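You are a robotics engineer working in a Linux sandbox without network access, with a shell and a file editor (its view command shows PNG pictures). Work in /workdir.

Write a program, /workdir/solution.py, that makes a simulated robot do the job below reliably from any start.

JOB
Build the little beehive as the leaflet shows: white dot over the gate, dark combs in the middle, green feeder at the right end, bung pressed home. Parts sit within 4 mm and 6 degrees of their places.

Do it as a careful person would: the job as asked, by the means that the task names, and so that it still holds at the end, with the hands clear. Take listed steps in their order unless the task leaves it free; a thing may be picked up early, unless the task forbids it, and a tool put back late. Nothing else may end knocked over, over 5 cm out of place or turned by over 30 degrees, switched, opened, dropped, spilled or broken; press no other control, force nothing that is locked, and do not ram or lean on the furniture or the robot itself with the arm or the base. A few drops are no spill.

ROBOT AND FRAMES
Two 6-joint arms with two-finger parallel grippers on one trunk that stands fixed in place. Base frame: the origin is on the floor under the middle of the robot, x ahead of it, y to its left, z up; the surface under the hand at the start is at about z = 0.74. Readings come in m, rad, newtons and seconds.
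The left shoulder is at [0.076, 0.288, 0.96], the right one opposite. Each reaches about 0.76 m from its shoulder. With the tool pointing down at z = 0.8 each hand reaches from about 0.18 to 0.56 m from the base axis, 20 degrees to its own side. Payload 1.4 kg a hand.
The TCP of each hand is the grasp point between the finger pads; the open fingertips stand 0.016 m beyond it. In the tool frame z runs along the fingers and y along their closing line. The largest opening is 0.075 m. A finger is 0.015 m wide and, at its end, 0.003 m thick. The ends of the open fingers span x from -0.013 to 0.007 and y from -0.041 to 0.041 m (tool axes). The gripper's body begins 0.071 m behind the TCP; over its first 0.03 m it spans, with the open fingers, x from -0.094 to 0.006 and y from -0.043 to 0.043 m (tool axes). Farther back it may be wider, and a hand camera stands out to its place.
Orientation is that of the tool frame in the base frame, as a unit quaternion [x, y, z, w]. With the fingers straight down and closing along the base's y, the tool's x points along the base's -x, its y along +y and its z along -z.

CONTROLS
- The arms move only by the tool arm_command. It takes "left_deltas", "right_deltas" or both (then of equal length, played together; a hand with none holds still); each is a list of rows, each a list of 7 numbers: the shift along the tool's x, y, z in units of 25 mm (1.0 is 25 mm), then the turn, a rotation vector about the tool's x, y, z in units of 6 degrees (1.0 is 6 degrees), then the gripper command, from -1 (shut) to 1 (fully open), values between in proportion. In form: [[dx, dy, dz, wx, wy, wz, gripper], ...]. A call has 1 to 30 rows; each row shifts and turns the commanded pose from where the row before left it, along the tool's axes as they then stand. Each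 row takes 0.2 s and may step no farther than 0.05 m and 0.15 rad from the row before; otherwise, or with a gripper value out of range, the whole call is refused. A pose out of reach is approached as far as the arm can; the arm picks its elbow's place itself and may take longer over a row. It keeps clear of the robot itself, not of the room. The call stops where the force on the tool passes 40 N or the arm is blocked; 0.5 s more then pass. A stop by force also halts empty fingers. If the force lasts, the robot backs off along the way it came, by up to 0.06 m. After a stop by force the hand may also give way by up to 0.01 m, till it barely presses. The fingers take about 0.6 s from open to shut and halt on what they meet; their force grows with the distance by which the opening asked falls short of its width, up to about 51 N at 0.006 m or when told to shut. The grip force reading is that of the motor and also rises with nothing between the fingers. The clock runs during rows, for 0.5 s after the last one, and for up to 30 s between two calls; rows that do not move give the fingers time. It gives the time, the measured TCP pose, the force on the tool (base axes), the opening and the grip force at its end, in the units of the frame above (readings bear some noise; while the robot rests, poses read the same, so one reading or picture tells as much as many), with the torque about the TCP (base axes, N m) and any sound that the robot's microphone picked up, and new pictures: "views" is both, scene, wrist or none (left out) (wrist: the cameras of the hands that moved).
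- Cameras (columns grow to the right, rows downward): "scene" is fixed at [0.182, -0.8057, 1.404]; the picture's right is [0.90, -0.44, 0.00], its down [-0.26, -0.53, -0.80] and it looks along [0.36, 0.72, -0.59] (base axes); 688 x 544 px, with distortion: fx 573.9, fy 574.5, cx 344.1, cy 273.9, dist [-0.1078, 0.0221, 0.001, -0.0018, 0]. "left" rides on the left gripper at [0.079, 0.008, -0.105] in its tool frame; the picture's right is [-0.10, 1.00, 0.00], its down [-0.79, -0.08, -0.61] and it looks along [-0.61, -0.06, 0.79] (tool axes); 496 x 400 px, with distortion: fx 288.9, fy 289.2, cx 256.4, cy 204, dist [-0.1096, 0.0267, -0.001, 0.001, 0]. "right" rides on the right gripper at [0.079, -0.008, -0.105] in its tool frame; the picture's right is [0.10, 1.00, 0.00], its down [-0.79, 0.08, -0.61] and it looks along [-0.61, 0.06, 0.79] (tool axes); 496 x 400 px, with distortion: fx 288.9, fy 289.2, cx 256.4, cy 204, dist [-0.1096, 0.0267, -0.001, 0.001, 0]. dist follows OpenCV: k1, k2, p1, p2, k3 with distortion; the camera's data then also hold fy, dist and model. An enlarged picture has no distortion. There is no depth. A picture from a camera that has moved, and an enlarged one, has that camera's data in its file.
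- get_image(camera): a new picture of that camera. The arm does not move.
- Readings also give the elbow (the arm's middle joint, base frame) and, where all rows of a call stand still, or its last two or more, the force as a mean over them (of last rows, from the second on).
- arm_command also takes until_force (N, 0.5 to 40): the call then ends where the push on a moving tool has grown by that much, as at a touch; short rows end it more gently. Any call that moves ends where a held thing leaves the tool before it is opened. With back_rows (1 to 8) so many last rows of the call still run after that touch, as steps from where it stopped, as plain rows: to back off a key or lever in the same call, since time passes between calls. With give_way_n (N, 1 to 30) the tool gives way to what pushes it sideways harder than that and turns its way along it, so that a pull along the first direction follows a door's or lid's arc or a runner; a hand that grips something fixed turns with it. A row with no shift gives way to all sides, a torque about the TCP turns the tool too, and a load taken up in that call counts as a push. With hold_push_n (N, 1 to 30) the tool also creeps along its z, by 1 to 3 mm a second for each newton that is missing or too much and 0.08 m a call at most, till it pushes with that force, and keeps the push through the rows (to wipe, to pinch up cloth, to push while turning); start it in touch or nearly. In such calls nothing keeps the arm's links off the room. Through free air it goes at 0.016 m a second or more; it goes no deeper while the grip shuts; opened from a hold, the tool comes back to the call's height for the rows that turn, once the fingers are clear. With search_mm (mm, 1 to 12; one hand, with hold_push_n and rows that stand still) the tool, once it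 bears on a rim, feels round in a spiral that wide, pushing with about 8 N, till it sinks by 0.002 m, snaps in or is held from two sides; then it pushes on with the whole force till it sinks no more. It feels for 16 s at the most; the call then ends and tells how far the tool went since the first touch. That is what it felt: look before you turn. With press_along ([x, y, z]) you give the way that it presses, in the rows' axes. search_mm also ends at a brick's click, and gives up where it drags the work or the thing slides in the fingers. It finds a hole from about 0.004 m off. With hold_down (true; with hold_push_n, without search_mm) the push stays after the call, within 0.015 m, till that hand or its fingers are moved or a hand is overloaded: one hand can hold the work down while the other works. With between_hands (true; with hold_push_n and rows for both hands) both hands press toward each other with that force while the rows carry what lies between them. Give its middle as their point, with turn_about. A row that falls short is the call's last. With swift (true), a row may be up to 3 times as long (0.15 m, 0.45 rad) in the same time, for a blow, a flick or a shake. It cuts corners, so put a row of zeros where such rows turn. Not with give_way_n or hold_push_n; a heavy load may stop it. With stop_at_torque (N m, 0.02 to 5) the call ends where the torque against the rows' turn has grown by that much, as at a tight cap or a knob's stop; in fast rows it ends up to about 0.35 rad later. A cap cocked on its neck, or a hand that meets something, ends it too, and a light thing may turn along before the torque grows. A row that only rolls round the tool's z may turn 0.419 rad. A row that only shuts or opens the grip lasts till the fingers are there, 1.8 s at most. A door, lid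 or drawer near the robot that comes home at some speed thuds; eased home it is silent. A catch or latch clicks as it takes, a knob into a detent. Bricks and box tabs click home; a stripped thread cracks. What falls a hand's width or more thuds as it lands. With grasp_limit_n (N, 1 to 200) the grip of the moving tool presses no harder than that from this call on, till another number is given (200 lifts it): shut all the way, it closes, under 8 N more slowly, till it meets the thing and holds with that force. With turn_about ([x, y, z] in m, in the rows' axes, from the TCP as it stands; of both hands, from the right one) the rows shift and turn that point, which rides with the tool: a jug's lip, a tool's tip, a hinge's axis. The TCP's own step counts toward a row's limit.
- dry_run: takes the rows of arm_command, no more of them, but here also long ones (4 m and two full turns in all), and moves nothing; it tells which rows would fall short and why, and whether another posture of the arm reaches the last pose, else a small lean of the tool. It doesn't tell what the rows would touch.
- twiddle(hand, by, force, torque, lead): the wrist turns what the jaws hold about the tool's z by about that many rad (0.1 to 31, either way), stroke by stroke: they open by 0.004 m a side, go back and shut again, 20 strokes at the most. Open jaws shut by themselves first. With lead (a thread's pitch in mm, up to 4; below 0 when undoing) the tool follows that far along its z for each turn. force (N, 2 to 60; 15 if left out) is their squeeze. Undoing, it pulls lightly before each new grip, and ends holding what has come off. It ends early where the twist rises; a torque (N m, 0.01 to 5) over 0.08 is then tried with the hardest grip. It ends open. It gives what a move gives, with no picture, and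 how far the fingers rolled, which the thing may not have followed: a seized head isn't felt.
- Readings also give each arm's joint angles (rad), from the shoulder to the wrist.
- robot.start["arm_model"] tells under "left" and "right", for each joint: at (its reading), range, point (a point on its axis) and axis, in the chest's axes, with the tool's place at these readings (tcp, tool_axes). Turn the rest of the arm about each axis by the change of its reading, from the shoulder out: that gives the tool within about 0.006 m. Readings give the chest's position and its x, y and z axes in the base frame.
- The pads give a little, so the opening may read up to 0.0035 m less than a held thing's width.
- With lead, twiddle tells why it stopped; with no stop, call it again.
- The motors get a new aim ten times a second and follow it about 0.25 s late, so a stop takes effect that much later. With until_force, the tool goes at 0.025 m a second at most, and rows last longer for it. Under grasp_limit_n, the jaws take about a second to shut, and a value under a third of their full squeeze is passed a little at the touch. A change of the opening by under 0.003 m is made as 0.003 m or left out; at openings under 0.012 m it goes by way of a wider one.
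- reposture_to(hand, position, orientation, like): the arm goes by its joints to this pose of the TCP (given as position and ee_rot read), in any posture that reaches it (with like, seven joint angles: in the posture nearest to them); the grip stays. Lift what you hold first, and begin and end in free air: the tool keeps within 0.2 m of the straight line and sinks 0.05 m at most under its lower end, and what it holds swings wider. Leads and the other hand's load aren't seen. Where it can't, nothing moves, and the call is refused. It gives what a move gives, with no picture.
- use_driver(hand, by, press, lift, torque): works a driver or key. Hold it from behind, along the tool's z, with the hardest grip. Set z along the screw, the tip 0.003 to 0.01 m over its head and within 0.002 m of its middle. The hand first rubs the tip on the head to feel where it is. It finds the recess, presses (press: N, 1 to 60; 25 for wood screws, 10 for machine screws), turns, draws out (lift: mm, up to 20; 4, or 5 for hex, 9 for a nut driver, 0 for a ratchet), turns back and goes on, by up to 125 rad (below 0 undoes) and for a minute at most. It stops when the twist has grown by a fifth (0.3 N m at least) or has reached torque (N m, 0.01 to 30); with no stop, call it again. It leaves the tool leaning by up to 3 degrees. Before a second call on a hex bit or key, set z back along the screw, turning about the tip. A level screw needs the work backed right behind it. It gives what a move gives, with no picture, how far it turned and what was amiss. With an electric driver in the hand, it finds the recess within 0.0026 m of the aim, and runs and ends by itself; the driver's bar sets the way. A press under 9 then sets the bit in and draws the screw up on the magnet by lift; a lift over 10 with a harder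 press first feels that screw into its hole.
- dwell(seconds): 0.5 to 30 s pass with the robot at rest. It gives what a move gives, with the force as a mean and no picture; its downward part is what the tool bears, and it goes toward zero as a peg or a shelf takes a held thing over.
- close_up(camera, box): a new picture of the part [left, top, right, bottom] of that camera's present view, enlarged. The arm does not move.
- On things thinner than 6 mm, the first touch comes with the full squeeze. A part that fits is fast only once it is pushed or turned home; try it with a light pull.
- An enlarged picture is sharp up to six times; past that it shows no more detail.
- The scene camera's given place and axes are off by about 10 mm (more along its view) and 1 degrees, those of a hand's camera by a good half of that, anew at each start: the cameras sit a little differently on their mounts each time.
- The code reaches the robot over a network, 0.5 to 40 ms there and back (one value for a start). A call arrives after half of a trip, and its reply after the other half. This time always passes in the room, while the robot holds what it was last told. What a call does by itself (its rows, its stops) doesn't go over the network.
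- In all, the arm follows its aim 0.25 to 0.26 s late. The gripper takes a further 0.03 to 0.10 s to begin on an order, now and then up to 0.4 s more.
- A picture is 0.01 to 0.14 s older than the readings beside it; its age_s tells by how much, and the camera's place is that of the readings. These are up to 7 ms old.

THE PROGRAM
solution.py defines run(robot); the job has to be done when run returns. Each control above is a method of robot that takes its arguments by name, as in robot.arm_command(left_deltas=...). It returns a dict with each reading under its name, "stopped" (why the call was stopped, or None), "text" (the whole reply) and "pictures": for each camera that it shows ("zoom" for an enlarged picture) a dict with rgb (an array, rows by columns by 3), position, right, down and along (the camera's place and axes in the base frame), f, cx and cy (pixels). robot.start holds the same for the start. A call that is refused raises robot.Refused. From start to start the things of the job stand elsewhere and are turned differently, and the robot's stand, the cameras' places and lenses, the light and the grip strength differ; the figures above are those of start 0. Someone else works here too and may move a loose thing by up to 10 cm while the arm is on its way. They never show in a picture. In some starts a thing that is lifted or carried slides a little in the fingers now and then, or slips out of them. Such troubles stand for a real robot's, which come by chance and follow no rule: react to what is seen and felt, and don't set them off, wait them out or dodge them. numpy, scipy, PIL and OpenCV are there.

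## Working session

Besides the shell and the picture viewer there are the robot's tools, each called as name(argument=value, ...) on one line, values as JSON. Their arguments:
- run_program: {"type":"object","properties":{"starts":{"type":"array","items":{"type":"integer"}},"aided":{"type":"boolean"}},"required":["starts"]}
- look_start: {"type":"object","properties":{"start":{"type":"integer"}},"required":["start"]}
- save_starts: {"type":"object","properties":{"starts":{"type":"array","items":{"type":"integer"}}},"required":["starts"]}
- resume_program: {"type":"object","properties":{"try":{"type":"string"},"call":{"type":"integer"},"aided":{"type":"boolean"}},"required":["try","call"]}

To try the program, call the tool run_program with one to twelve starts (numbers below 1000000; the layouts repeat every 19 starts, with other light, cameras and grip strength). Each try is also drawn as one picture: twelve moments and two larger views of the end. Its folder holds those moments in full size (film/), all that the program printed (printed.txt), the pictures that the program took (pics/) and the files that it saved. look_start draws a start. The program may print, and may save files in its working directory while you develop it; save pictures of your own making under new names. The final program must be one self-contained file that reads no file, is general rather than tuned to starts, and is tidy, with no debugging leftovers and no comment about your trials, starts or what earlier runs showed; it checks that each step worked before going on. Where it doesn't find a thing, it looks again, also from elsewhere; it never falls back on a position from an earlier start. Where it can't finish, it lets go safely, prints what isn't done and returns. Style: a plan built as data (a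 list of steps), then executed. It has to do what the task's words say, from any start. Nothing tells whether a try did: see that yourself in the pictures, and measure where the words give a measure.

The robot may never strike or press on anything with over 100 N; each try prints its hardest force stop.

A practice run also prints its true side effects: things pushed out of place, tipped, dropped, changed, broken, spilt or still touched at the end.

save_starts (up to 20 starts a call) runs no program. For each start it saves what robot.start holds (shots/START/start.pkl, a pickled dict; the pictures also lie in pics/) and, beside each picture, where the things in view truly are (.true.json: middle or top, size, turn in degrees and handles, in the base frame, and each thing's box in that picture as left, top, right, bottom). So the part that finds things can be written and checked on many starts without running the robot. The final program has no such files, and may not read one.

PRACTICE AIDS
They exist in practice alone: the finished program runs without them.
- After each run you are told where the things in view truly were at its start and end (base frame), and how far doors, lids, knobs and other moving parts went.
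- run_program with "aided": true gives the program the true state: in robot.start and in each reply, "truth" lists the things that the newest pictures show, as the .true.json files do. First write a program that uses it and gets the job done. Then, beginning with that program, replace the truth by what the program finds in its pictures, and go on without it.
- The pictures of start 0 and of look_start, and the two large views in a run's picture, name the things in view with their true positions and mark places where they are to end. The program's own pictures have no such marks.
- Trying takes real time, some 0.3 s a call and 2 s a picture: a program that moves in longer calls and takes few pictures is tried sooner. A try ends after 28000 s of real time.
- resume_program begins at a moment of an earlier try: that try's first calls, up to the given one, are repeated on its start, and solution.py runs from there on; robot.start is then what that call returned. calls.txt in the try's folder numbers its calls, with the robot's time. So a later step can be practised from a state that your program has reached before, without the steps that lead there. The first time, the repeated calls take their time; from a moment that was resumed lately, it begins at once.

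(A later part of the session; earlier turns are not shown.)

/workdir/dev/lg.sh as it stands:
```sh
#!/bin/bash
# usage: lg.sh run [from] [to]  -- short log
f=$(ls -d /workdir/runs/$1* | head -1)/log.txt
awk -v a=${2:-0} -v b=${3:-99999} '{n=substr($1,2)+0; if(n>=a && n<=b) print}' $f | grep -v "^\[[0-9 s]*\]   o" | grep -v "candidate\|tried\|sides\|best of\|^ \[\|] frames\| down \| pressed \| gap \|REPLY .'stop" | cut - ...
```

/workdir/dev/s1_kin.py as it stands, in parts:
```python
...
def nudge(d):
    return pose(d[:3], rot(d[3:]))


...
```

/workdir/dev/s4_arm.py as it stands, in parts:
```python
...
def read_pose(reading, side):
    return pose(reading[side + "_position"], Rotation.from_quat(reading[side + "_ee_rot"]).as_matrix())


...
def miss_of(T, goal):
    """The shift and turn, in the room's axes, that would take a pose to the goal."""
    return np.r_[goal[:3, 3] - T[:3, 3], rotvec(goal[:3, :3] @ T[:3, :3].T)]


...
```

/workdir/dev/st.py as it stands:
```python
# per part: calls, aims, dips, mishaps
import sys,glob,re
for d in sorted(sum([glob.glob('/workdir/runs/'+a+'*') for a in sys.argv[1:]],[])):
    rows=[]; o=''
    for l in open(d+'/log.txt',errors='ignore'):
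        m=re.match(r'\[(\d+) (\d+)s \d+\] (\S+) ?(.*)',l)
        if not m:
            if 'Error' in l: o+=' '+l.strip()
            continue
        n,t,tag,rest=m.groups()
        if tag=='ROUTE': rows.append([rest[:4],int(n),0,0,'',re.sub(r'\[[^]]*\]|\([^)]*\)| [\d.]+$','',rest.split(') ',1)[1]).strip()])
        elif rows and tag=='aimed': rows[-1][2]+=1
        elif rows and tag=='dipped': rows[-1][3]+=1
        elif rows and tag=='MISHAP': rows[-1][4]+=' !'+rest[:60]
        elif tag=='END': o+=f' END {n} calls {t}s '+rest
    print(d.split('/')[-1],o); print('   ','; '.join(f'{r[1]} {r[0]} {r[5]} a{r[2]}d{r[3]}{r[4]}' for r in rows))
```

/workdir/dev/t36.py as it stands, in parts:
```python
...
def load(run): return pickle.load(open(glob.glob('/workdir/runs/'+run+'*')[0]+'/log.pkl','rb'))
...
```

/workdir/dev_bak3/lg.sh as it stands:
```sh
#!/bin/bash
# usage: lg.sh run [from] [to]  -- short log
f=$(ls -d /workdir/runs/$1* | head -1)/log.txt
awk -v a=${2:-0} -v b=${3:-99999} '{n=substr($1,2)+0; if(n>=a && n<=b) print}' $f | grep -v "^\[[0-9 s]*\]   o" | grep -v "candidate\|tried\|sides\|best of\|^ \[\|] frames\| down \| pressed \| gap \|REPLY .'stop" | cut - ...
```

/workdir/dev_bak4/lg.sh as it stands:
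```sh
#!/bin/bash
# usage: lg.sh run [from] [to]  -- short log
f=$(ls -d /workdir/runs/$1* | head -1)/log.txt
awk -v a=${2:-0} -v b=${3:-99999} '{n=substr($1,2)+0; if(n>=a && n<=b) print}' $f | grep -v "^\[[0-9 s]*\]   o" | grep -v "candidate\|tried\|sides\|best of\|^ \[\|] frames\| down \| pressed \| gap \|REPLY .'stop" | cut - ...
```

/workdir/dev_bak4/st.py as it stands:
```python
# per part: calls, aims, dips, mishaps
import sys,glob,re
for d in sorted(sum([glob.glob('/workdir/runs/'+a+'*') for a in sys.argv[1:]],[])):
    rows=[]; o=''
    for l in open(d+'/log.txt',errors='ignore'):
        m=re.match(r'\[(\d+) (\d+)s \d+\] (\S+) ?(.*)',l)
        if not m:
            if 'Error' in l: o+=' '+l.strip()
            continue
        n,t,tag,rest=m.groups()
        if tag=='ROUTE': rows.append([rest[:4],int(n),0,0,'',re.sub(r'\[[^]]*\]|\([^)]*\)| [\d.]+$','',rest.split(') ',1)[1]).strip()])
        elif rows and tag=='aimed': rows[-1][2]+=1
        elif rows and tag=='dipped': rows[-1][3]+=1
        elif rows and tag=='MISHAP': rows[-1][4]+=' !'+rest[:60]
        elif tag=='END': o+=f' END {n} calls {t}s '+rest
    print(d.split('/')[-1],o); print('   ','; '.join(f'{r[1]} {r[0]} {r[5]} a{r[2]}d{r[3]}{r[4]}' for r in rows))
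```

```bash
cd /workdir/dev; python3 st.py 021; ./lg.sh 021_start73 | tail -42
```

```text
021_start57  END 515 calls 944s []
    27 floo l35> a0d0; 49 gate r25> a2d4; 88 box  l62> a1d1; 117 comb r54> a2d3; 156 comb r54> a4d5; 204 foun r70> a3d0 !the foundation cannot be brought over its place; 252 foun > a4d4; 293 foun r62> a2d2; 323 foun r45> a2d3; 352 feed r45> a3d2; 388 crow l45> a2d1; 424 bung r45> a1d2; 472 roof r70~15> a3d2
021_start59  END 706 calls 1252s ['box']
    29 floo l35> a0d0; 53 gate l25> a2d2; 89 box  l45> a0d0 !stopped in row 8 (left hand): the arm was blocked; the comma; 99 box  > a3d2 !stopped in row 5 (left hand): the arm was blocked; the comma; 141 box  >l35> a0d0; 155 box  l35> a1d1; 190 comb r45> a2d2; 234 comb r45> a2d2; 265 foun r62> a2d3; 306 foun r54> a3d2; 344 foun r35> a2d2; 370 feed r35> a5d7 !the feeder is not where it was; 420 feed > a1d2 !the feeder is not where it was; 434 feed =l70> a3d0 !the feeder cannot be brought over its place; 491 feed =r35> a4d7; 543 crow l35> a1d1; 576 bung l45> a1d1; 620 roof r54~-40> a2d2; 667 roof l45> a2d2
021_start60  END 478 calls 880s []
    25 floo l45>l45> a0d0; 48 floo l45> a0d0; 72 gate l54> a1d1; 96 box  l62> a0d0 !stopped in row 8 (left hand): the arm was blocked; the comma; 104 box  > a1d1; 123 comb r45> a2d2; 163 comb r45> a2d2; 192 foun r45> a3d4; 234 foun r45> a2d2; 262 foun r45> a3d4; 305 feed r45> a1d1 !the feeder is not where it was; 326 feed > a2d2; 347 crow l45> a1d1; 377 bung r45> a1d1; 415 roof r70=l54> a0d0 !stopped in row 10 (right hand): the arm was blocked; the com !stopped in row 7 (right hand): the arm was blocked; the comm; 424 roof =l54> a2d2
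021_start73  END 394 calls 835s ['comb', 'foundation', 'foundation', 'foundation', 'feeder', 'crown board', 'bung', 'roof']
    26 floo l54> a0d0; 50 gate l54> a1d1; 78 box  l62>l54> a0d0; 100 box  l54> a0d0 !stopped in row 9 (left hand): the arm was blocked; the comma !stopped in row 7 (left hand): the arm was blocked; the comma; 108 box  >l54> a0d0 !stopped in row 5 (left hand): the held thing left the tool; ; 118 box  l62> a0d0 !stopped in row 8 (left hand): the arm was blocked; the comma !stopped in row 7 (left hand): the arm was blocked; the comma; 128 box  >l54> a0d0; 138 box  l45> a0d0 !stopped in row 8 (left hand): the arm was blocked; the comma; 153 box  > a3d0 !the box cannot be brought over its place !stopped in row 6 (left hand): the arm was blocked; the comma; 193 box  > a2d1; 224 comb r70> a2d2; 263 comb r70> a0d0 !out of reach; 276 comb >r70> a0d0; 290 comb r62> a0d0 !the fingers did not get to the comb; 301 comb r70> a0d0 !the comb is not where it was; 314 comb > a0d0 !the comb is not where it was; 317 comb > a0d0 !the comb is not where it was; 320 comb >r70> a0d0 !the comb is not where it was
[127 281s 322] MISHAP stopped in row 8 (left hand): the arm was blocked; the commanded pose is now the measured one
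[128 284s 324] MISHAP stopped in row 7 (left hand): the arm was blocked; the commanded pose is now the measured one
[128 284s 324] ROUTE box (688,469,776,6) >(738,466,740,4)l54[-34 -66]>(691,8,758,-63) 12.6
[138 296s 340] ROUTE box (743,466,740,4) l45[-68 -66]>(694,9,758,-63) 4.1
[150 315s 353] at grasp [-3.3 -0.8 -4.2 -0.1  1.1  0.1]
[152 319s 356] MISHAP stopped in row 8 (left hand): the arm was blocked; the commanded pose is now the measured one
[153 321s 358] ROUTE box (717,459,803,4) >(694,9,758,-63) 2.1
[171 351s 396] aimed [2.3] [ 2.1  3.3  7.7  0.5  0.5 -0.7] | err [-0.8 -2.3 -1.7] t1
[181 365s 410] aimed [2.2] [ 2.   3.   6.8  0.7  0.5 -0.8] | err [ 0.1 -0.8  0.4] t1
[191 378s 424] aimed [3.1] [ 2.5  4.   8.1  0.7  0.4 -0.7] | err [-0.4 -1.7 -0.3] t1
[191 378s 424] MISHAP the box cannot be brought over its place
[192 380s 426] MISHAP stopped in row 6 (left hand): the arm was blocked; the commanded pose is now the measured one
[193 382s 428] ROUTE box (687,16,858,-64) >(694,8,758,-63) 32.1
[210 408s 460] aimed [2.7] [ 3.1  3.9  9.6  0.9 -0.1  0.1] | err [ 1.  -1.6  2.2] t1
[216 415s 469] aimed [0.5] [1.9 1.2 7.5 0.3 0.1 0. ] | err [ 0.  -1.5  1.1] t0
[217 416s 471] dipped [ -0.1  -2.5 -11.5  -0.8   1.1  -0.2] | err [-0.5 -1.  -0.9] t1
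[224 424s 480] left [ 0.5  0.5 -0.1  0.2  0.   0. ] | err [ 0.5 -0.3 -0.5] t0
[224 424s 480] ROUTE comb (510,-347,749,82) r70[0 0]>(688,22,770,117) 2.3
[231 450s 499] at grasp [-0.   0.2  0.5 -0.1 -0.1  0.1]
[247 477s 531] aimed [0.8] [-1.6 -2.1  8.8 -0.6 -0.1 -0.1] | err [0.3 1.8 0.6] t2
[248 479s 532] dipped [ -1.9   1.1 -11.7   1.2  -0.1  -0.1] | err [ 0.2  1.3 -0.9] t1
[255 488s 543] aimed [0.7] [-1.  -1.   8.3 -0.6 -0.2 -0. ] | err [0.4 1.  0.6] t2
[256 490s 544] dipped [-1.6  0.5 -6.5  0.5 -0.2 -0.1] | err [ 1.   1.  -0.2] t1
[263 497s 554] left [-0.1 -0.3  2.1 -0.4 -0.   0. ] | err [-0.3 -0.4  2.9] t0
[263 497s 554] ROUTE comb (533,-186,750,82) r70[0 0]>(704,-8,770,117) 2.3
[268 510s 564] at grasp [ 0.3  1.   0.8 -0.   0.2  0.1]
[276 524s 584] MISHAP out of reach
[276 524s 584] ROUTE comb (752,9,906,115) >(447,16,740,176)r70[0 0]>(704,-8,769,117) 14.0
[290 551s 612] ROUTE comb (453,42,740,177) r62[ 0 14]>(703,-9,770,117) 4.7
[300 568s 629] at grasp [-13.3  -2.1 -30.6  -1.3   3.5   1.8]
[300 568s 629] MISHAP the fingers did not get to the comb
[301 570s 631] ROUTE comb (459,47,741,174) r70[ 0 28]>(703,-9,770,117) 4.8
[306 578s 640] at grasp [ 0.2 -0.8  0.  -0.1  0.1  0. ]
[314 592s 662] MISHAP the comb is not where it was
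[314 592s 662] ROUTE comb (706,-10,893,117) >(703,-9,770,117) 1.8
[317 595s 671] MISHAP the comb is not where it was
[317 595s 671] ROUTE comb (706,-8,887,117) >(703,-9,770,117) 1.8
[320 599s 679] MISHAP the comb is not where it was
[320 599s 679] ROUTE comb (702,-9,884,117) >(444,146,740,-175)r70[ 0 14]>(703,-9,770,117) 15.1
[333 623s 708] MISHAP the comb is not where it was
[394 835s 881] END ['comb', 'foundation', 'foundation', 'foundation', 'feeder', 'crown board', 'bung', 'roof']
[394 835s 881] robot calls took 746
```

View /workdir/runs/021_start73/film.png

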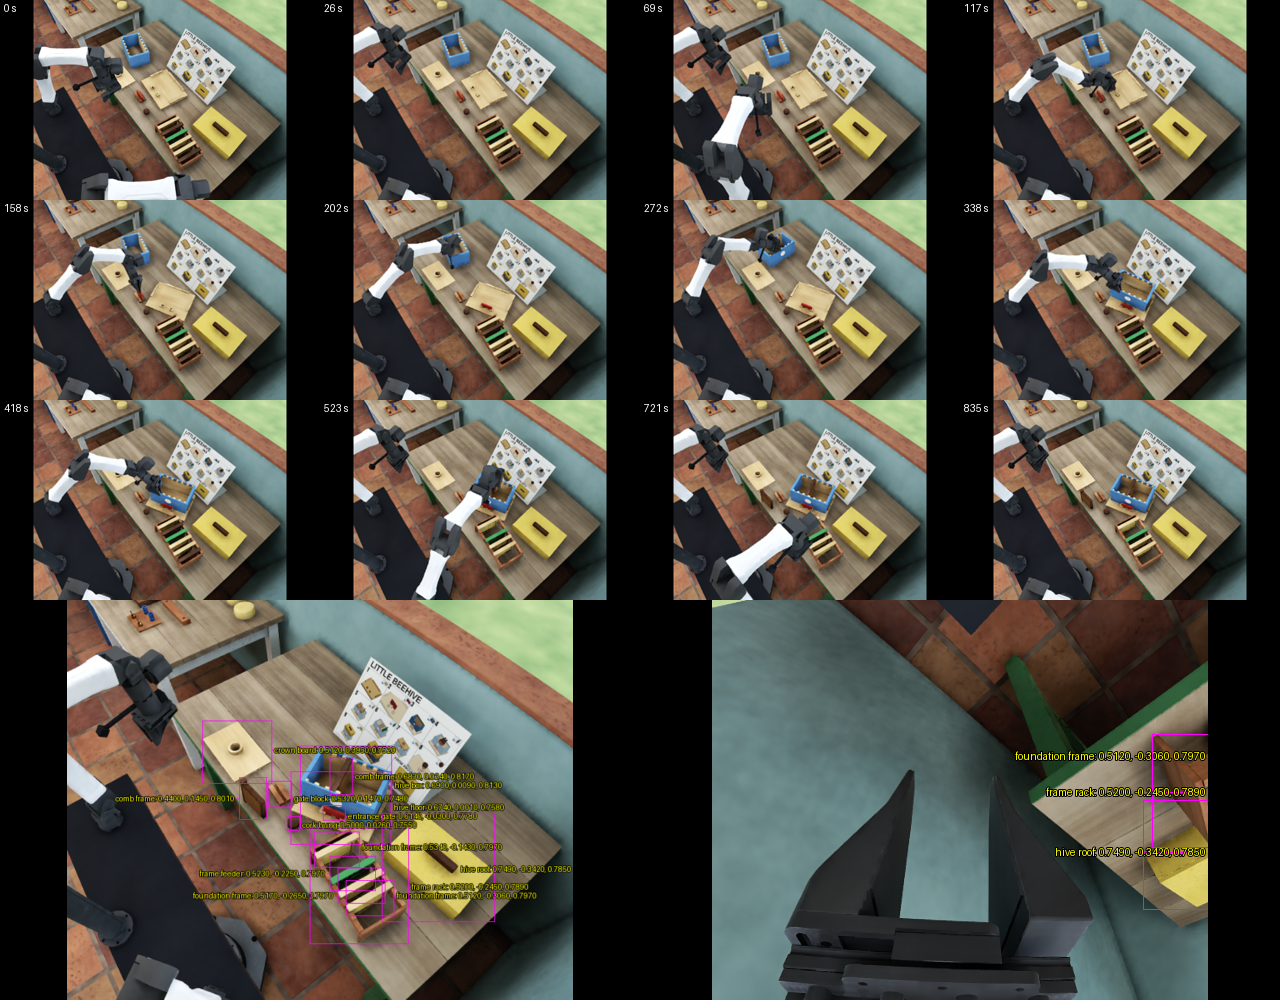

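```bash
cd /workdir/dev; cat t36.py; cat t40.py; ./lg.sh 021_start73 0 127 | cut -c1-170; ./lg.sh 021_start60 96 106;  ./lg.sh 021_start60 415 430; ./lg.sh 021_start59 89 160
```

```text
from lab import *
import sys,glob,re
def load(run): return pickle.load(open(glob.glob('/workdir/runs/'+run+'*')[0]+'/log.pkl','rb'))
st,log=load(sys.argv[1])
if len(sys.argv)>4:
    st,l0=load(sys.argv[4]); log=l0[:int(sys.argv[5])]+log
a,b=int(sys.argv[2]),int(sys.argv[3])
cmd={h:read_pose(st,h) for h in SIDE}
for n,(name,k,r) in enumerate(log,1):
    for h in SIDE:
        rows=k.get(h+'_deltas')
        if rows:
            cs=[]
            for row in rows: cmd[h]=cmd[h]@nudge(np.r_[np.array(row[:3])*.025,np.array(row[3:6])*math.radians(6)]); cs.append(cmd[h])
            T=read_pose(r,h); q=joints_of(h,r[h+'_joint angles'])
            if r['stopped']: cmd[h]=T
            if a<=n<=b: print(n,h[0],len(rows),'p',T[:3,3]*1e3,'q',np.round(q*1e3).astype(int),'lead',np.round((ik(h,cs[-2])[0]-q)*1e3).astype(int),'rest',np.round((ik(h,cs[-1])[0]-q)*1e3).astype(int),'F',np.array(r[h+'_wrist_force']),r[h+'_finger_gap'],(r['stopped'] or '')[:18],r.get('heard',''))
from lab import *
import glob
run=glob.glob(f'/workdir/runs/{sys.argv[1]}*')[0] if (sys:=__import__('sys')) else 0
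a,b=int(sys.argv[2]),int(sys.argv[3]); names=sys.argv[4].split(',')
st,log=pickle.load(open(run+'/log.pkl','rb'))
off=int(sys.argv[5]) if len(sys.argv)>5 else 0
for i,(n,k,r) in enumerate(log,1+off):
    if a<=i<=b:
        h='left' if 'left_deltas' in k else 'right'
        s=f"{i} {n[:7]} {len(k.get(h+'_deltas',[]))}"
        if n=='arm_command': s+=f" {h[0]} {np.array(r[h+'_position'])*1e3} F{np.array(r[h+'_wrist_force'])} gap {r[h+'_finger_gap']*1e3:.1f} {r['stopped'] or ''}"
        for t in r.get('truth') or []:
            if NM.get(t['name']) in names and (t['name'] not in('comb frame','foundation frame') or t['centre'][2]>.8 or len(sys.argv)>6): s+=f" | {NM[t['name']]} {np.array(t['centre'])*1e3} y{t['yaw']} t{t['tilt']}"
        print(s)
[26 69s 80] FOUND  box 5,-0[9] roo 5,0 rac 4,-0 com 4,0 fou 4,-0 fou 4,-0 fee 3,0 com 4,-0 fou 4,-0 flo 4,-1[75] cro 4,-0 gat 3,-0 gat 3,-0 bun 4,10
[26 69s 103] ROUTE floor (699,102,740,-97) l54[-34 -68]>(672,-2,740,-63) 3.8
[33 117s 136] at grasp [ 1.6 -0.6  1.3 -0.  -0.2 -0.2]
[50 142s 175] ROUTE gate (535,146,745,85) l54[0 0]>(614,-32,759,117) 1.3
[56 155s 186] at grasp [ 0.  -0.5 -1.4 -0.9  0.   0. ]
[70 175s 212] aimed [0.7] [-1.  -0.6  4.9 -0.2 -0.4  0.1] | err [-0.  -1.6  1.2] t0
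[71 176s 214] dipped [ 0.7  0.8 -7.6  0.4 -1.   0.1] | err [-0.6 -1.  -0.3] t1
[78 184s 223] left [-0.6 -0.5 -0.3  0.1 -0.2  0.2] | err [-0.8 -0.2 -0.5] t0
[78 184s 223] ROUTE box (726,485,740,74) l62[-34  66]>(741,467,740,3)l54[-34 -66]>(690,7,758,-63) 14.6
[86 203s 240] at grasp [0.3 0.3 0.3 0.  0.5 0.1]
[100 222s 268] ROUTE box (744,469,740,3) l54[-34 -66]>(691,8,758,-63) 2.0
[105 231s 275] at grasp [ 0.1 -0.9  0.7  0.  -0.2  0. ]
[107 235s 280] MISHAP stopped in row 9 (left hand): the arm was blocked; the commanded pose is now the measured one
[108 238s 283] MISHAP stopped in row 7 (left hand): the arm was blocked; the commanded pose is now the measured one
[108 238s 283] ROUTE box (695,456,782,4) >(733,483,740,5)l54[-34 -66]>(691,8,758,-63) 12.4
[113 246s 295] MISHAP stopped in row 5 (left hand): the held thing left the tool; the commanded pose is now the measured one
[118 259s 306] ROUTE box (739,484,740,6) l62[-34 -66]>(691,8,758,-63) 3.5
[125 277s 318] at grasp [ 1.7  0.7  0.   0.1 -1.1 -0.1]
[127 281s 322] MISHAP stopped in row 8 (left hand): the arm was blocked; the commanded pose is now the measured one
[96 210s 264] left [ 0.1  0.2 -0.7 -0.5  0.1  0.3] | err [-0.8 -1.  -1.4] t0
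[96 210s 264] ROUTE box (707,388,740,89) l62[111   0]>(596,-44,758,129) 4.7
[102 225s 277] at grasp [ 0.3 -0.2  0.5  0.4 -0.6 -0. ]
[104 229s 281] MISHAP stopped in row 8 (left hand): the arm was blocked; the commanded pose is now the measured one
[104 229s 281] ROUTE box (687,390,761,89) >(596,-44,758,129) 2.4
[415 748s 900] ROUTE roof (821,-309,739,-3) r70[-32   0]=(350,-60,920,80)l54[32  0]>(597,-45,855,129) 12.0
[421 762s 912] at grasp [-0.3 -0.3  0.2 -0.   0.2  0. ]
[423 766s 916] MISHAP stopped in row 10 (right hand): the arm was blocked; the commanded pose is now the measured one
[424 769s 918] MISHAP stopped in row 7 (right hand): the arm was blocked; the commanded pose is now the measured one
[424 769s 918] ROUTE roof (781,-307,804,-3) =(350,-60,920,80)l54[32  0]>(597,-45,855,129) 10.1
[89 217s 266] left [ 0.5  0.2 -0.5  0.5  0.2  0.2] | err [-0.5 -0.4 -1.2] t0
[89 217s 266] ROUTE box (715,441,739,-137) l45[  0 -66]>(538,-17,759,160) 1.6
[96 232s 279] at grasp [-0.3  0.1 -1.   0.   0.2 -0.2]
[98 237s 284] MISHAP stopped in row 8 (left hand): the arm was blocked; the commanded pose is now the measured one
[99 239s 286] ROUTE box (693,436,812,-137) >(538,-17,759,160) 0.7
[117 271s 323] aimed [3.1] [-5.  -2.   7.4 -0.7  1.6 -0.4] | err [0.  0.6 1.1] t2
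[127 283s 338] aimed [3.9] [-2.2 -2.9  4.8 -0.4  0.9 -0.4] | err [-0.3  0.7  0.5] t1
[137 296s 352] aimed [1.] [-2.3 -0.5  6.4  0.1  1.  -0.5] | err [0.  1.7 0.1] t1
[138 298s 353] dipped [ 0.4 -2.  -2.1 -0.2  0.2 -0.8] | err [ 0.7  1.1 -2.4] t0
[139 299s 355] dipped [-2.4 -2.  -3.3 -0.4  0.3 -0.9] | err [ 1.1  1.4 -2.6] t1
[140 301s 357] MISHAP stopped in row 5 (left hand): the arm was blocked; the commanded pose is now the measured one
[141 303s 360] ROUTE box (529,-7,818,159) >(658,263,740,-115)l35[  0 -66]>(539,-17,759,160) 12.7
[155 325s 389] ROUTE box (666,258,740,-115) l35[ 34 -66]>(541,-17,759,160) 1.5
```

```bash
cd /workdir/dev; python3 t36.py 021_start73 104 108; python3 t36.py 021_start73 150 153; python3 t36.py 021_start73 163 193 | awk 'NR%3==0'; python3 t36.py 021_start60 102 106; python3 t36.py 021_start60 421 425;  python3 t36.py 021_start59 96 100; python3 t36.py 021_start59 137 141; echo ok; python3 t36.py 021_start57 93 97; python3 t36.py 021_start73 86 89
```

```text
104 l 5 p [708.8 402.8 886.9] q [ 176  965 1049  161   93   66] lead [ -8   4   7 -14  -3  -3] rest [-4  4 -8  4 -3 -3] F [-2.2 -0.1 -0.1] 0.0398  
105 l 6 p [708.9 402.5 845.1] q [ 175 1023 1112   40   87   65] lead [ -9  26  15 -21 -17 -14] rest [ -9  26  15 -21 -17 -14] F [-0.9  0.1  1.7] 0.0398  
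106 l 3 p [709.5 401.6 845.1] q [ 171 1023 1114   37   82   59] lead [ -5  26  13 -18 -12  -8] rest [ -5  26  13 -18 -12  -8] F [ 0.3 -0.1  3.5] 0.0138  
107 l 9 p [691.5 397.6 866.1] q [ 173  974 1047  255   82   38] lead [  -7  -79  -56 -123  -28   27] rest [  -7  -79  -56 -123  -28   27] F [ 1.1 -0.4 -3.4] 0.0138 stopped in row 9 ( 
108 l 7 p [681.  395.1 898.1] q [171 923 991 398  84  31] lead [  0 -47 -95 -34 -18  24] rest [  0 -47 -95 -34 -18  24] F [-1.   0.1 -2.7] 0.0138 stopped in row 7 ( 
150 l 5 p [674.7 395.9 849. ] q [ 166  935 1171  201   60   59] lead [  1  -7  18  67  19 -12] rest [  1  -7  18  27   7 -12] F [ 1.3 -0.9 -0.7] 0.0398  
151 l 3 p [674.9 396.7 849.2] q [ 168  935 1171  199   58   58] lead [ -1  -7  18  29   9 -11] rest [ -1  -7  18  29   9 -11] F [-1.8 -1.5  0.1] 0.0138  
152 l 8 p [657.5 392.2 878.3] q [ 166  876 1121  384   60   49] lead [  1 -60 -83 -69 -13  14] rest [  1 -60 -83 -69 -13  14] F [-0.5 -0.1 -1.8] 0.0138 stopped in row 8 ( 
153 l 7 p [658.8 391.8 922. ] q [ 166  829 1045  478   60   49] lead [  0 -39 -93  21 -12  10] rest [  0 -39 -93  21 -12  10] F [ 0.3  0.5 -7.7] 0.0138  
166 l 5 p [608.3  38.  892.6] q [-328  871 1147  330  576  548] lead [  4 -72 -28 -79  66 -36] rest [  3 -33 -45 -57  48 -23] F [-1.3  1.4 -5.4] 0.0138  
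169 l 5 p [607.3  37.2 895.2] q [-328  853 1182  291  583  538] lead [  4 -36 -46 -78  70 -47] rest [  4 -36 -46 -56  49 -15] F [-3.   1.6 -5.4] 0.0138  
174 l 5 p [607.1  37.  895.6] q [-326  853 1182  291  588  536] lead [  2 -37 -22 -57  45 -22] rest [  2 -36 -41 -57  45 -13] F [-0.9 -0.3 -5.1] 0.0138  
177 l 5 p [603.3  38.4 889.3] q [-326  853 1197  291  588  538] lead [  3 -37 -21 -57  46 -38] rest [  3 -36 -56 -57  46 -16] F [-3.   1.4 -4.6] 0.0138  
180 l 5 p [605.7  36.5 899.1] q [-326  841 1197  281  592  534] lead [  4 -68 -47 -58  46 -73] rest [  4 -29 -45 -59  46  -8] F [-4.2  0.6 -5.1] 0.0138  
185 l 5 p [606.   37.2 893.3] q [-326  852 1196  281  592  543] lead [  3 -38 -45 -60  45 -28] rest [  3 -38 -45 -60  45 -16] F [-1.5 -0.2 -6.3] 0.0138  
188 l 5 p [606.3  37.3 894. ] q [-325  852 1194  281  592  534] lead [  3 -38 -45 -59  47 -40] rest [  3 -38 -45 -59  47  -9] F [-1.1  1.2 -5. ] 0.0138  
191 l 5 p [606.3  37.1 894.3] q [-326  852 1192  281  592  534] lead [  4 -38 -43 -60  45 -33] rest [  4 -38 -43 -60  45 -17] F [-0.7 -0.2 -5.1] 0.0138  
102 l 5 p [699.5 501.  844.6] q [ 363 1049 1161 -147  293  220] lead [-2  1 -2  6 14  3] rest [ -2   1  -2 -13   2   3] F [-1.7 -1.   0.5] 0.04  
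103 l 3 p [699.5 501.4 844.7] q [ 361 1049 1161 -148  292  227] lead [  0   1  -2 -12   3  -4] rest [  0   1  -2 -12   3  -4] F [-3.4 -0.5  0.9] 0.0139  
104 l 8 p [690.  502.4 870.5] q [ 363  991 1110   31  274  251] lead [ -2 -82 -37 -76  46 -59] rest [ -2 -82 -37 -76  46 -59] F [-0.6 -0.2 -1.8] 0.0139 stopped in row 8 ( 
105 l 30 p [618.  243.4 923.9] q [-257  597 1593    9 -642 -374] lead [ 20 -40 -58 -66   1 -41] rest [ -2 -42 -71 -40 -25 -63] F [ 1.2  0.9 -7. ] 0.0139  
106 l 28 p [517.1  29.  923.3] q [ -777   867  1037   937 -1087 -1276] lead [  0  29 -87 -15 -27 -50] rest [  0  29 -87 -15 -27 -50] F [-4.5  6.  -4.9] 0.0139  
421 r 5 p [ 781.9 -308.8  835.4] q [  -9 1257  935 -321   12  -12] lead [ -4   2 -30 -11 -11  -9] rest [ -4   2 -30   6   0  -9] F [-2.7  0.7  0.1] 0.0464  
422 r 3 p [ 782.  -308.6  835.4] q [  -9 1257  934 -321   10  -12] lead [ -4   2 -29   6   2  -9] rest [ -4   2 -29   6   2  -9] F [-2.  -0.3  0.1] 0.0218  
423 r 10 p [ 767.8 -306.5  871.1] q [  -5 1148  899  -59   12  -12] lead [  -6  -89  -77 -134    1   -8] rest [  -6  -89  -77 -134    1   -8] F [ 0.2 -0.2 -2.6] 0.0218 stopped in row 10  
424 r 7 p [ 758.9 -307.   909.8] q [  -5 1059  904   42   12  -10] lead [   0  -33 -124  -21    5   -3] rest [   0  -33 -124  -21    5   -3] F [-0.9 -0.1 -2.1] 0.0218 stopped in row 7 ( 
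425 r 30 p [ 575.  -160.2 1050. ] q [ 106  288 1669   30 -599 -262] lead [   1   -3 -102    8  -19    5] rest [  6 -28 -77  13 -42  -5] F [ 5.5  1.4 -2.6] 0.0218  
96 l 5 p [665.9 499.1 860.6] q [ 241 1016  997  302 -384 -346] lead [ -2  -2 -22   3 -20   0] rest [ -2  -2 -10   3  -7   0] F [5.4 0.7 0. ] 0.04  
97 l 3 p [665.8 498.4 859.8] q [ 241 1014 1000  298 -382 -342] lead [ -2   0 -13   7  -9  -4] rest [ -2   0 -13   7  -9  -4] F [2.  0.2 0.1] 0.0138  
98 l 8 p [650.9 493.7 887.9] q [ 239  984  902  508 -384 -337] lead [ -1 -75 -70 -81   0 -26] rest [ -1 -75 -70 -81   0 -26] F [ 0.6  0.4 -2.5] 0.0138 stopped in row 8 ( 
99 l 7 p [652.6 493.3 937.9] q [ 237  956  771  637 -384 -337] lead [  0  34 -82  18   0 -15] rest [  0  34 -82  18   0 -15] F [-7.9 -1.3 -5.4] 0.0138  
100 l 30 p [633.1 168.2 943.2] q [-293  679 1276  325 -298 -230] lead [ 22 -47 -53 -12  29 -40] rest [  4 -55 -38 -25  42 -25] F [ 7.9 -2.3 -3.9] 0.0138  
137 l 5 p [557.1  38.8 911.8] q [-517  579 1576   89 -131  -86] lead [  7 -39 -44  -3  54 -54] rest [  7 -39 -44  -3  41 -38] F [-0.3 -0.2 -5. ] 0.0138  
138 l 6 p [556.7  39.7 903.4] q [-515  593 1580   86 -129  -79] lead [  4   2 -42   0  38 -37] rest [  4   2 -42   0  38 -37] F [-7.   3.6 -2.7] 0.0138  
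139 l 4 p [559.   38.4 902.4] q [-515  604 1567   86 -131  -75] lead [  3   8 -27   1  40 -40] rest [  3   8 -27   1  40 -40] F [-7.1  3.8  0.1] 0.0138  
140 l 5 p [550.   44.4 906. ] q [-520  581 1564  155 -146  -70] lead [  3 -65 -70 -12  34 -66] rest [  3 -65 -70 -12  34 -66] F [ 0.6 -0.4 -2.5] 0.0138 stopped in row 5 ( 
141 l 7 p [548.9  44.8 948.8] q [-520  527 1480  284 -148  -66] lead [ -2 -47 -61   3  19 -23] rest [ -2 -47 -61   3  19 -23] F [-0.6 -0.1 -6.7] 0.0138  
ok
93 l 18 p [674.1 261.3 864.2] q [ -45  803 1480 -155   75   37] lead [  1  21 -10 -29  11  13] rest [  1  21 -10 -29  11  13] F [-6.4  0.   0.8] 0.0398  
96 l 6 p [675.4 260.9 825.7] q [ -45  885 1510 -274   77   38] lead [  4  24   8 -18  14  12] rest [  4  24   8 -18  14  12] F [ 0.2 -1.1  2.4] 0.0398  
97 l 3 p [675.6 261.2 825.9] q [ -44  885 1510 -276   79   38] lead [  3  24   8 -16  12  12] rest [  3  24   8 -16  12  12] F [-0.5 -0.8  2. ] 0.0139  
86 l 5 p [648.7 471.4 844.7] q [  89 1141  878  480 -975 -887] lead [-1  2 -3  1 -3 -5] rest [ -1   2 -17  17  -3  -5] F [ 0.9 -0.5 -0.8] 0.04  
87 l 3 p [648.4 471.8 844.7] q [  89 1141  878  480 -975 -885] lead [ -1   2 -17  17  -3  -7] rest [ -1   2 -17  17  -3  -7] F [-3.9  0.1  0.7] 0.0139  
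88 l 8 p [644.4 471.  885.1] q [  89 1117  750  668 -977 -890] lead [ -1 -81 -31 -56 -39 -23] rest [ -1 -81 -31 -56 -39 -23] F [-0.7  0.9 -7.3] 0.0138  
```

```bash
cd /workdir/dev; cat > t44.py <<'E'
from lab import *
import sys,glob
ok=[];bad=[]
for d in sorted(glob.glob('/workdir/runs/02[01]_*')):
    st,log=pickle.load(open(d+'/log.pkl','rb'))
    cmd={h:read_pose(st,h) for h in SIDE}; prev=dict(cmd)
    for n,(name,k,r) in enumerate(log,1):
        for h in SIDE:
            rows=k.get(h+'_deltas')
            if rows:
                cs=[cmd[h]]
                for row in rows: cmd[h]=cmd[h]@nudge(np.r_[np.array(row[:3])*.025,np.array(row[3:6])*math.radians(6)]); cs.append(cmd[h])
                T=read_pose(r,h); e=miss_of(T,cmd[h])
                item=(np.linalg.norm(e[:3])*1e3,np.linalg.norm(e[3:])*57.3,d[-11:],n,len(rows),e[:3]*1e3,(cs[-1]-cs[0])[:3,3]*1e3,(T-prev[h])[:3,3]*1e3,(r['stopped'] or '')[11:50])
                (bad if r['stopped'] else ok).append(item); prev[h]=T
                if r['stopped']: cmd[h]=T
for x in sorted(ok,key=lambda x:-x[0])[:22]: print('ok %.0f %.1f'%x[:2],*x[2:])
for x in bad: print('BAD %.0f %.1f'%x[:2],*x[2:])
E
python3 t44.py; python3 - <<'E'
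import pickle
st,log=pickle.load(open('/workdir/runs/021_start73/log.pkl','rb'))
print(log[106][2]['text'][:700])
E
```

```text
ok 82 11.5 021_start57 98 8 [28.2  2.  76.7] [ 24.1   0.3 132.1] [-7.4 -0.7 40.7] 
ok 78 10.1 020_start44 86 8 [21.   8.8 74.4] [ 19.4   6.7 125.9] [-5.2 -0.5 37.4] 
ok 75 10.6 021_start60 60 6 [ 25.9 -17.2  68. ] [ 20.7 -10.4  79.3] [-3.8  5.1 12.8] 
ok 74 10.5 021_start73 35 6 [ 29.5 -11.6  67.1] [23.4 -8.  89.6] [-6.1  2.  12.4] 
ok 74 9.5 020_start55 122 8 [21.   5.4 70.7] [ 15.7   5.5 108.4] [-5.4  0.7 39.5] 
ok 74 11.4 020_start46 129 8 [22.   2.  70.5] [ 22.5   0.9 131.7] [-3.3 -1.1 42.8] 
ok 72 8.9 021_start60 36 6 [ 25.  -12.7  66.3] [21.3 -7.4 78.6] [-3.4  4.8 10.9] 
ok 71 12.3 020_start55 73 30 [28.  13.5 64. ] [-65.   68.   28.3] [-71.2  63.   31.1] 
ok 71 9.8 020_start55 70 6 [21.7  8.5 66.7] [21.   9.8 95. ] [-5.  -1.3 13.3] 
ok 71 9.9 020_start46 37 6 [ 31.9 -11.   62. ] [ 32.5 -11.7  93.4] [-5.2  2.  13.4] 
ok 70 11.1 021_start73 88 8 [16.1  5.  67.9] [ 10.7   4.9 105.1] [-4.  -0.8 40.4] 
ok 69 9.9 021_start57 38 6 [ 31.5 -17.   58.7] [ 29.8 -16.3  87.7] [-6.4  3.2 13.2] 
ok 67 10.7 020_start55 590 9 [ 5.4 -7.1 66.8] [  2.7  -2.4 -31.6] [ -0.3   0.  -56.8] 
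ok 66 8.3 021_start59 39 6 [26.1 -7.5 60.2] [23.4 -8.8 89.7] [-5.1  4.7 12.9] 
ok 66 9.1 020_start46 218 3 [-13.3  -8.1 -64.1] [-0.6 -0.5 -7.8] [ 0.9  0.8 -0.9] 
ok 65 9.8 020_start46 55 6 [ 29.9 -10.1  56.4] [22.6 -9.4 70.9] [-7.8  1.3 15.7] 
ok 64 10.7 020_start51 824 6 [-15.1  17.2 -60.2] [-11.8   8.4 -45.2] [  4.6 -10.3  -7.2] 
ok 64 9.2 020_start55 150 8 [21.8  2.7 60.5] [ 20.6   1.9 116.7] [-3.9 -0.8 39.2] 
ok 64 11.4 021_start60 105 30 [21.7 -6.4 59.7] [ -50.3 -265.4  113.1] [ -72.  -259.    53.4] 
ok 63 11.2 021_start73 38 28 [22.6 -6.2 58.9] [ -39.  -153.5   12. ] [ -32.1 -158.9   20.2] 
ok 63 10.6 021_start57 41 7 [ 28.3 -21.   51.9] [-31.1 -37.    6.6] [-27.9 -33.   13.4] 
ok 62 10.9 020_start55 164 4 [ 26.  -14.6  54.8] [ 4.6 -5.4 33.5] [-1.9 -1.9 -5.7] 
BAD 93 10.0 020_start51 173 8 [18.4 -6.1 90.7] [ 13.9  -1.2 120.1] [-6.9  2.5 26.5] row 8 (left hand): the arm was blocked;
BAD 237 53.7 020_start55 125 30 [ -93.4 -217.5    9.5] [-105.6 -308.7   10.2] [  8.8 -85.7  71.4] row 10 (left hand): the held thing left
BAD 22 1.2 020_start55 138 8 [ 0.4  3.7 22.2] [ 21.   -0.2 132. ] [17.5 -0.3 93.3] row 7 (left hand): the held thing left 
BAD 92 13.6 021_start59 98 8 [29.9  5.9 86.3] [ 13.4   0.6 109.4] [-14.9  -4.7  28.1] row 8 (left hand): the arm was blocked;
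BAD 70 9.9 021_start59 140 5 [ 15.2 -17.1  65.8] [ 2.7 -2.  62.9] [-9.   6.   3.6] row 5 (left hand): the arm was blocked;
BAD 87 11.0 021_start60 104 8 [21.9 -3.1 84.5] [ 10.3  -1.6 108.1] [-9.5  1.  25.8] row 8 (left hand): the arm was blocked;
BAD 131 17.3 021_start60 423 10 [ 27.3  -4.4 128.5] [  8.4   1.8 153.8] [-14.2   2.1  35.7] row 10 (right hand): the arm was blocke
BAD 87 10.2 021_start60 424 7 [20.3 -0.1 84.8] [ 11.4  -0.6 123.5] [-8.9 -0.5 38.7] row 7 (right hand): the arm was blocked
BAD 103 15.1 021_start73 107 9 [35.4  7.7 96.6] [ 20.7   6.6 137.2] [-18.  -4.  21.] row 9 (left hand): the arm was blocked;
BAD 79 10.5 021_start73 108 7 [24.9  7.7 74.7] [ 14.4   5.2 106.7] [-10.5  -2.5  32. ] row 7 (left hand): the arm was blocked;
BAD 31 3.1 021_start73 113 7 [-11.8   1.7 -29.1] [ -3.7   0.1 -47.8] [22.   5.6 23. ] row 5 (left hand): the held thing left 
BAD 108 15.5 021_start73 127 8 [ 33.    8.9 102.6] [ 15.    4.  117.6] [-16.5  -4.1  18.6] row 8 (left hand): the arm was blocked;
BAD 88 11.7 021_start73 128 7 [27.9  8.7 82.6] [ 15.5   5.3 110.8] [-12.4  -3.4  28.2] row 7 (left hand): the arm was blocked;
BAD 87 12.2 021_start73 152 8 [32.4  8.9 80.2] [ 24.1   8.1 115.1] [-17.4  -4.5  29.1] row 8 (left hand): the arm was blocked;
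BAD 93 13.9 021_start73 192 6 [ 26.8 -12.3  88.1] [-2.5  3.  68.6] [-13.3   5.2  31.2] row 6 (left hand): the arm was blocked;
time_s: 235.2
left_position: [0.6915, 0.3976, 0.8661]
left_ee_rot: [-0.043, 0.907, 0.007, 0.42]
left_wrist_force: [1.1, -0.4, -3.4]
left_torque: [-0.15, 0.01, -0.01]
left_finger_gap: 0.0138
left_gripper_force: 53.2
left_joint angles: [-0.173, 0.974, 0.0, 1.047, 0.255, 1.489, -0.038]
left_elbow: [0.2949, 0.3409, 1.1081]
right_position: [0.1871, -0.4787, 0.9575]
right_ee_rot: [0.457, 0.888, -0.023, 0.042]
right_wrist_force: [-0.1, -0.1, -0.7]
right_torque: [-0.01, 0.0, -0.04]
right_finger_gap: 0.075
right_gripper_force: 0.0
right_joint angles: [-0.951, -0.119, 0.0, 2.014, 1.15, 1.573, -0.002]
right_elbow: [0.0539, -0.2911, 1.2221]
left joints allow a turn about the tool's z of: [1.92, -2.094]
```

```bash
cd /workdir/dev; python3 t36.py 021_start73 161 193 | cut -c1-135; python3 t36.py 021_start57 222 252 | cut -c1-135; ./lg.sh 021_start57 204 293
```

```text
161 l 6 p [606.7  39.4 892.3] q [-340  888 1080  428  527  574] lead [  3 -57 -25 -76  62 -35] rest [  3 -57 -25 -76  62 -35] F [ 7.5 -
164 l 5 p [613.3  39.3 894.4] q [-328  890 1100  367  557  557] lead [  6 -64 -36 -70  69 -34] rest [  1 -33 -52 -48  51 -24] F [-1.6  
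165 l 5 p [609.6  39.5 887.6] q [-328  890 1124  353  566  552] lead [  3 -79 -23 -84  69 -37] rest [  2 -45 -40 -62  51 -27] F [ 0.6 -
166 l 5 p [608.3  38.  892.6] q [-328  871 1147  330  576  548] lead [  4 -72 -28 -79  66 -36] rest [  3 -33 -45 -57  48 -23] F [-1.3  
167 l 5 p [607.8  37.2 892.3] q [-328  869 1155  319  583  546] lead [  4 -77 -16 -90  64 -39] rest [  3 -45 -32 -68  45 -22] F [ 3.7 -
168 l 5 p [606.5  37.5 894.7] q [-328  853 1182  297  583  538] lead [  4 -68 -33 -78  68 -37] rest [  4 -33 -50 -56  49 -14] F [-1.  -
169 l 5 p [607.3  37.2 895.2] q [-328  853 1182  291  583  538] lead [  4 -36 -46 -78  70 -47] rest [  4 -36 -46 -56  49 -15] F [-3.   
170 l 5 p [606.8  36.5 895.6] q [-328  853 1182  291  588  534] lead [  4 -36 -46 -57  69 -58] rest [  4 -36 -46 -57  44 -14] F [ 0.3  
171 l 5 p [606.4  36.3 895.6] q [-328  853 1182  291  588  525] lead [  4 -36 -46 -57  46 -71] rest [  4 -36 -46 -57  46  -7] F [-4.1  
174 l 5 p [607.1  37.  895.6] q [-326  853 1182  291  588  536] lead [  2 -37 -22 -57  45 -22] rest [  2 -36 -41 -57  45 -13] F [-0.9 -
175 l 5 p [607.   37.  895.6] q [-326  853 1182  291  588  538] lead [  3 -37 -19 -57  67 -24] rest [  3 -36 -41 -57  49 -12] F [-0.8 -
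176 l 5 p [607.2  37.  895.6] q [-326  853 1182  291  588  539] lead [  3 -37 -14 -57  46 -32] rest [  3 -36 -41 -57  46 -16] F [-1.2  
177 l 5 p [603.3  38.4 889.3] q [-326  853 1197  291  588  538] lead [  3 -37 -21 -57  46 -38] rest [  3 -36 -56 -57  46 -16] F [-3.   
178 l 5 p [604.4  37.8 890.7] q [-326  853 1197  286  588  534] lead [  4 -72 -46 -86  68 -41] rest [  4 -41 -44 -64  49  -9] F [-0.8 -
179 l 5 p [605.3  37.3 892.3] q [-326  852 1197  281  592  539] lead [  4 -74 -47 -82  66 -59] rest [  3 -40 -44 -60  44 -14] F [-1.4 -
180 l 5 p [605.7  36.5 899.1] q [-326  841 1197  281  592  534] lead [  4 -68 -47 -58  46 -73] rest [  4 -29 -45 -59  46  -8] F [-4.2  
181 l 5 p [605.4  37.  893. ] q [-326  852 1196  281  592  532] lead [  2  -9 -42 -60  46 -97] rest [  3 -40 -44 -59  46  -4] F [-1.1  
184 l 5 p [605.9  37.  893.3] q [-326  852 1196  281  592  543] lead [  3 -38 -45 -59  45 -26] rest [  3 -38 -45 -59  45 -16] F [ 1.  -
185 l 5 p [606.   37.2 893.3] q [-326  852 1196  281  592  543] lead [  3 -38 -45 -60  45 -28] rest [  3 -38 -45 -60  45 -16] F [-1.5 -
186 l 5 p [606.   37.  893.4] q [-326  852 1196  281  592  543] lead [  4 -38 -45 -60  45 -33] rest [  4 -38 -45 -60  45 -17] F [-1.2  
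187 l 5 p [606.3  37.4 893.6] q [-325  852 1194  281  592  545] lead [  2 -38 -43 -59  45 -39] rest [  2 -38 -43 -59  45 -17] F [-5.6  
188 l 5 p [606.3  37.3 894. ] q [-325  852 1194  281  592  534] lead [  3 -38 -45 -59  47 -40] rest [  3 -38 -45 -59  47  -9] F [-1.1  
189 l 5 p [606.6  37.5 894.2] q [-325  852 1194  281  592  539] lead [  3 -38 -45 -59  45 -32] rest [  3 -38 -45 -59  45 -22] F [-0.3 -
190 l 5 p [606.5  37.3 894.2] q [-326  852 1194  281  592  539] lead [  5 -38 -45 -60  67 -30] rest [  5 -38 -45 -60  48 -17] F [ 0.  -
191 l 5 p [606.3  37.1 894.3] q [-326  852 1192  281  592  534] lead [  4 -38 -43 -60  45 -33] rest [  4 -38 -43 -60  45 -17] F [-0.7 -
192 l 6 p [593.   42.3 925.5] q [-326  810 1103  483  587  550] lead [   7  -55 -105  -80   53   -4] rest [   7  -55 -105  -80   53   -
193 l 7 p [595.3  41.5 972. ] q [-328  784  979  600  583  546] lead [ -1  -4 -89   4  32  22] rest [ -1  -4 -89   4  32  22] F [-4.1  
224 r 5 p [623.5  52.2 976.1] q [ 724 1042  709  319  808  347] lead [  0 -11  52 -25   3  11] rest [  0 -11  36 -25   3  -1] F [-5.9 -
225 r 5 p [623.   52.3 975.7] q [ 724 1044  707  326  808  354] lead [  0  -6  39 -34   5   8] rest [  0  -5  19 -15   5  -4] F [-6.5 -
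226 r 5 p [622.7  51.1 973.1] q [ 724 1042  716  323  806  353] lead [  1  -3  32 -31   7  -2] rest [  1  -3   8 -10   7  -2] F [-3.6 -
227 r 5 p [622.9  50.6 971.3] q [ 723 1042  723  318  806  353] lead [  0  -5  37 -34   6  -3] rest [ 0 -4  5 -8  6 -3] F [-6.1 -5.3 -1
228 r 5 p [623.6  51.5 974.4] q [ 723 1044  709  325  808  354] lead [  8  -7  64 -39   4  -4] rest [  1  -7  21 -20   4  -4] F [-6.6 -
229 r 5 p [623.7  52.4 974.4] q [ 724 1047  703  323  808  354] lead [ -1  -8  80 -33   4  -3] rest [ -1  -7  20 -11   4  -3] F [-5.7 -
230 r 5 p [622.6  51.2 974.6] q [ 724 1049  693  346  808  354] lead [  0  -6 107 -29   5  -2] rest [  0  -6  23 -29   5  -3] F [-6.1 -
231 r 5 p [624.8  53.8 978. ] q [ 724 1070  646  363  808  354] lead [  0 -26 188 -62   5  -3] rest [  0 -25  66 -43   5  -3] F [-4.9 -
234 r 5 p [624.3  52.5 976.7] q [ 724 1075  628  387  804  354] lead [  1  -9  48 -29  -7  -3] rest [  1  -9  32 -29   4  -3] F [-7.5 -
235 r 5 p [624.3  52.9 978.6] q [ 724 1075  625  387  804  354] lead [  8  -2  40 -36   5  -4] rest [  1  -2  20 -17   5  -4] F [-3.2 -
236 r 5 p [624.1  53.2 978.6] q [ 724 1075  625  387  804  354] lead [  9  -3  46 -39   5  -3] rest [  1  -3  22 -18   5  -3] F [-3.  -
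237 r 5 p [623.8  54.4 977.7] q [ 726 1079  623  389  804  361] lead [ -1  -8  54 -42   5   8] rest [ -1  -7  22 -16   5  -4] F [-4.4 -
238 r 5 p [624.3  54.  976.5] q [ 726 1080  620  389  804  361] lead [  1  -6  63 -47   6 -21] rest [  1  -5  20 -14   6  -9] F [-5.9 -
239 r 5 p [624.6  53.6 977.1] q [ 724 1084  611  396  804  361] lead [  2  -7  82 -57   5  -4] rest [  2  -6  22 -14   5  -4] F [-5.6 -
240 r 5 p [624.9  54.2 974.4] q [ 724 1086  618  387  804  361] lead [  1  -6  93 -56   5  -3] rest [ 1 -5  8  1  5 -3] F [-4.2 -5.6 -1
241 r 5 p [622.5  51.9 967.4] q [ 724 1084  637  396  806  361] lead [  1 -38 122 -37   4  -3] rest [  1  -7  -1 -17   4  -4] F [-2.9 -
244 r 5 p [622.7  52.2 968. ] q [ 724 1082  637  393  806  361] lead [  1 -38  26 -37   5  -4] rest [  1  -8   9 -17   5  -4] F [-1.3 -
245 r 5 p [623.2  51.6 964.8] q [ 723 1082  649  382  804  361] lead [  2 -42  19 -29   6  -4] rest [ 2 -9 -1 -7  6 -3] F [-4.  -4.1 -1
246 r 5 p [623.1  52.  966.6] q [ 723 1082  642  387  803  361] lead [  1 -53  37 -37  -9  -4] rest [  1 -15  20 -18   3  -4] F [-3.3 -
247 r 5 p [622.9  52.3 966.9] q [ 724 1082  644  387  803  361] lead [  0 -57  33 -36   4  -4] rest [  0 -12  12 -14   4  -4] F [-0.8 -
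248 r 5 p [622.6  51.5 973. ] q [ 723 1066  653  384  803  361] lead [  2 -52  30 -38   4  -3] rest [  2   4   4 -11   4  -3] F [-2.9 -
249 r 5 p [622.5  51.4 972.9] q [ 723 1066  656  382  803  361] lead [  1  -5  35 -40   4  -3] rest [  1  -5  18 -21   4  -3] F [-0.5 -
250 r 5 p [622.5  51.4 972.7] q [ 723 1066  656  382  803  361] lead [  1  -6  40 -44   4  -3] rest [  1  -6  21 -23   4  -3] F [-1.1 -
251 r 5 p [623.2  52.6 976.4] q [ 724 1070  639  386  803  361] lead [  0 -10  62 -52   4  -3] rest [  0 -10  37 -26   4  -3] F [-5.8 -
252 r 5 p [618.9  49.8 993.2] q [ 726 1082  534  503  803  361] lead [  1  20 -62  26   7  -1] rest [  1  20 -62  26   7  -1] F [-4.5 -
[204 416s 456] left [-0.1  0.  -0.2 -0.1 -0.3 -0.2] | err [1.1 0.6 0.6] t0
[204 416s 456] ROUTE foundation (410,-357,749,88) r70[  0 -20]>(603,53,770,82) 4.0
[209 431s 467] at grasp [ 0.9 -0.9 -0.9 -0.1  0.1  0.1]
[231 469s 508] aimed [5.1] [ 7.5 -5.7 22.3 -0.4 -1.1 -0.2] | err [-0.5 -1.  -0.8] t2
[241 482s 522] aimed [1.5] [ 1.9 -1.7 10.   1.1  0.5 -0.5] | err [ 1.3 -0.2 -2. ] t1
[251 495s 535] aimed [4.7] [ 5.9 -4.2 20.9  0.1 -0.8 -0.3] | err [-0.4  0.5 -1.1] t1
[251 495s 535] MISHAP the foundation cannot be brought over its place
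[252 497s 536] ROUTE foundation (602,54,894,81) >(604,53,770,82) 2.5
[258 501s 544] aimed [0.6] [ 0.8 -1.6  7.6  0.2 -0.1  0. ] | err [ 0.6  0.5 -1.5] t1
[259 504s 547] dipped [ -1.4  -1.7 -10.6   1.1   1.    0. ] | err [ 0.8  1.1 -2.7] t1
[270 519s 562] aimed [2.6] [ 2.1 -2.4 11.4  0.3 -0.8 -0.1] | err [0.4 2.1 0.8] t1
[278 530s 573] aimed [1.] [ 1.7 -1.3  8.7  0.2 -0.7  0.2] | err [1.  0.  0.1] t1
[279 531s 575] dipped [ 1.7 -1.6 -1.2  0.6 -0.2  0.1] | err [ 1.3  0.1 -0.8] t1
[280 532s 576] dipped [ 1.6 -2.4 -2.1  0.5 -0.3 -0. ] | err [ 1.6  0.  -1.6] t1
[285 538s 582] aimed [1.] [ 0.3 -0.7  4.  -0.2 -0.  -0.2] | err [ 1.5  1.5 -0.5] t1
[286 539s 584] dipped [-0.8  0.3 -7.3  0.5  0.8 -0.2] | err [ 2.   0.9 -1.9] t0
[293 547s 592] left [-0.   0.3 -0.8 -0.1  0.4 -0.4] | err [0.4 1.2 0. ] t0
[293 547s 592] ROUTE foundation (412,-316,749,88) r62[0 0]>(598,20,770,82) 2.1
```

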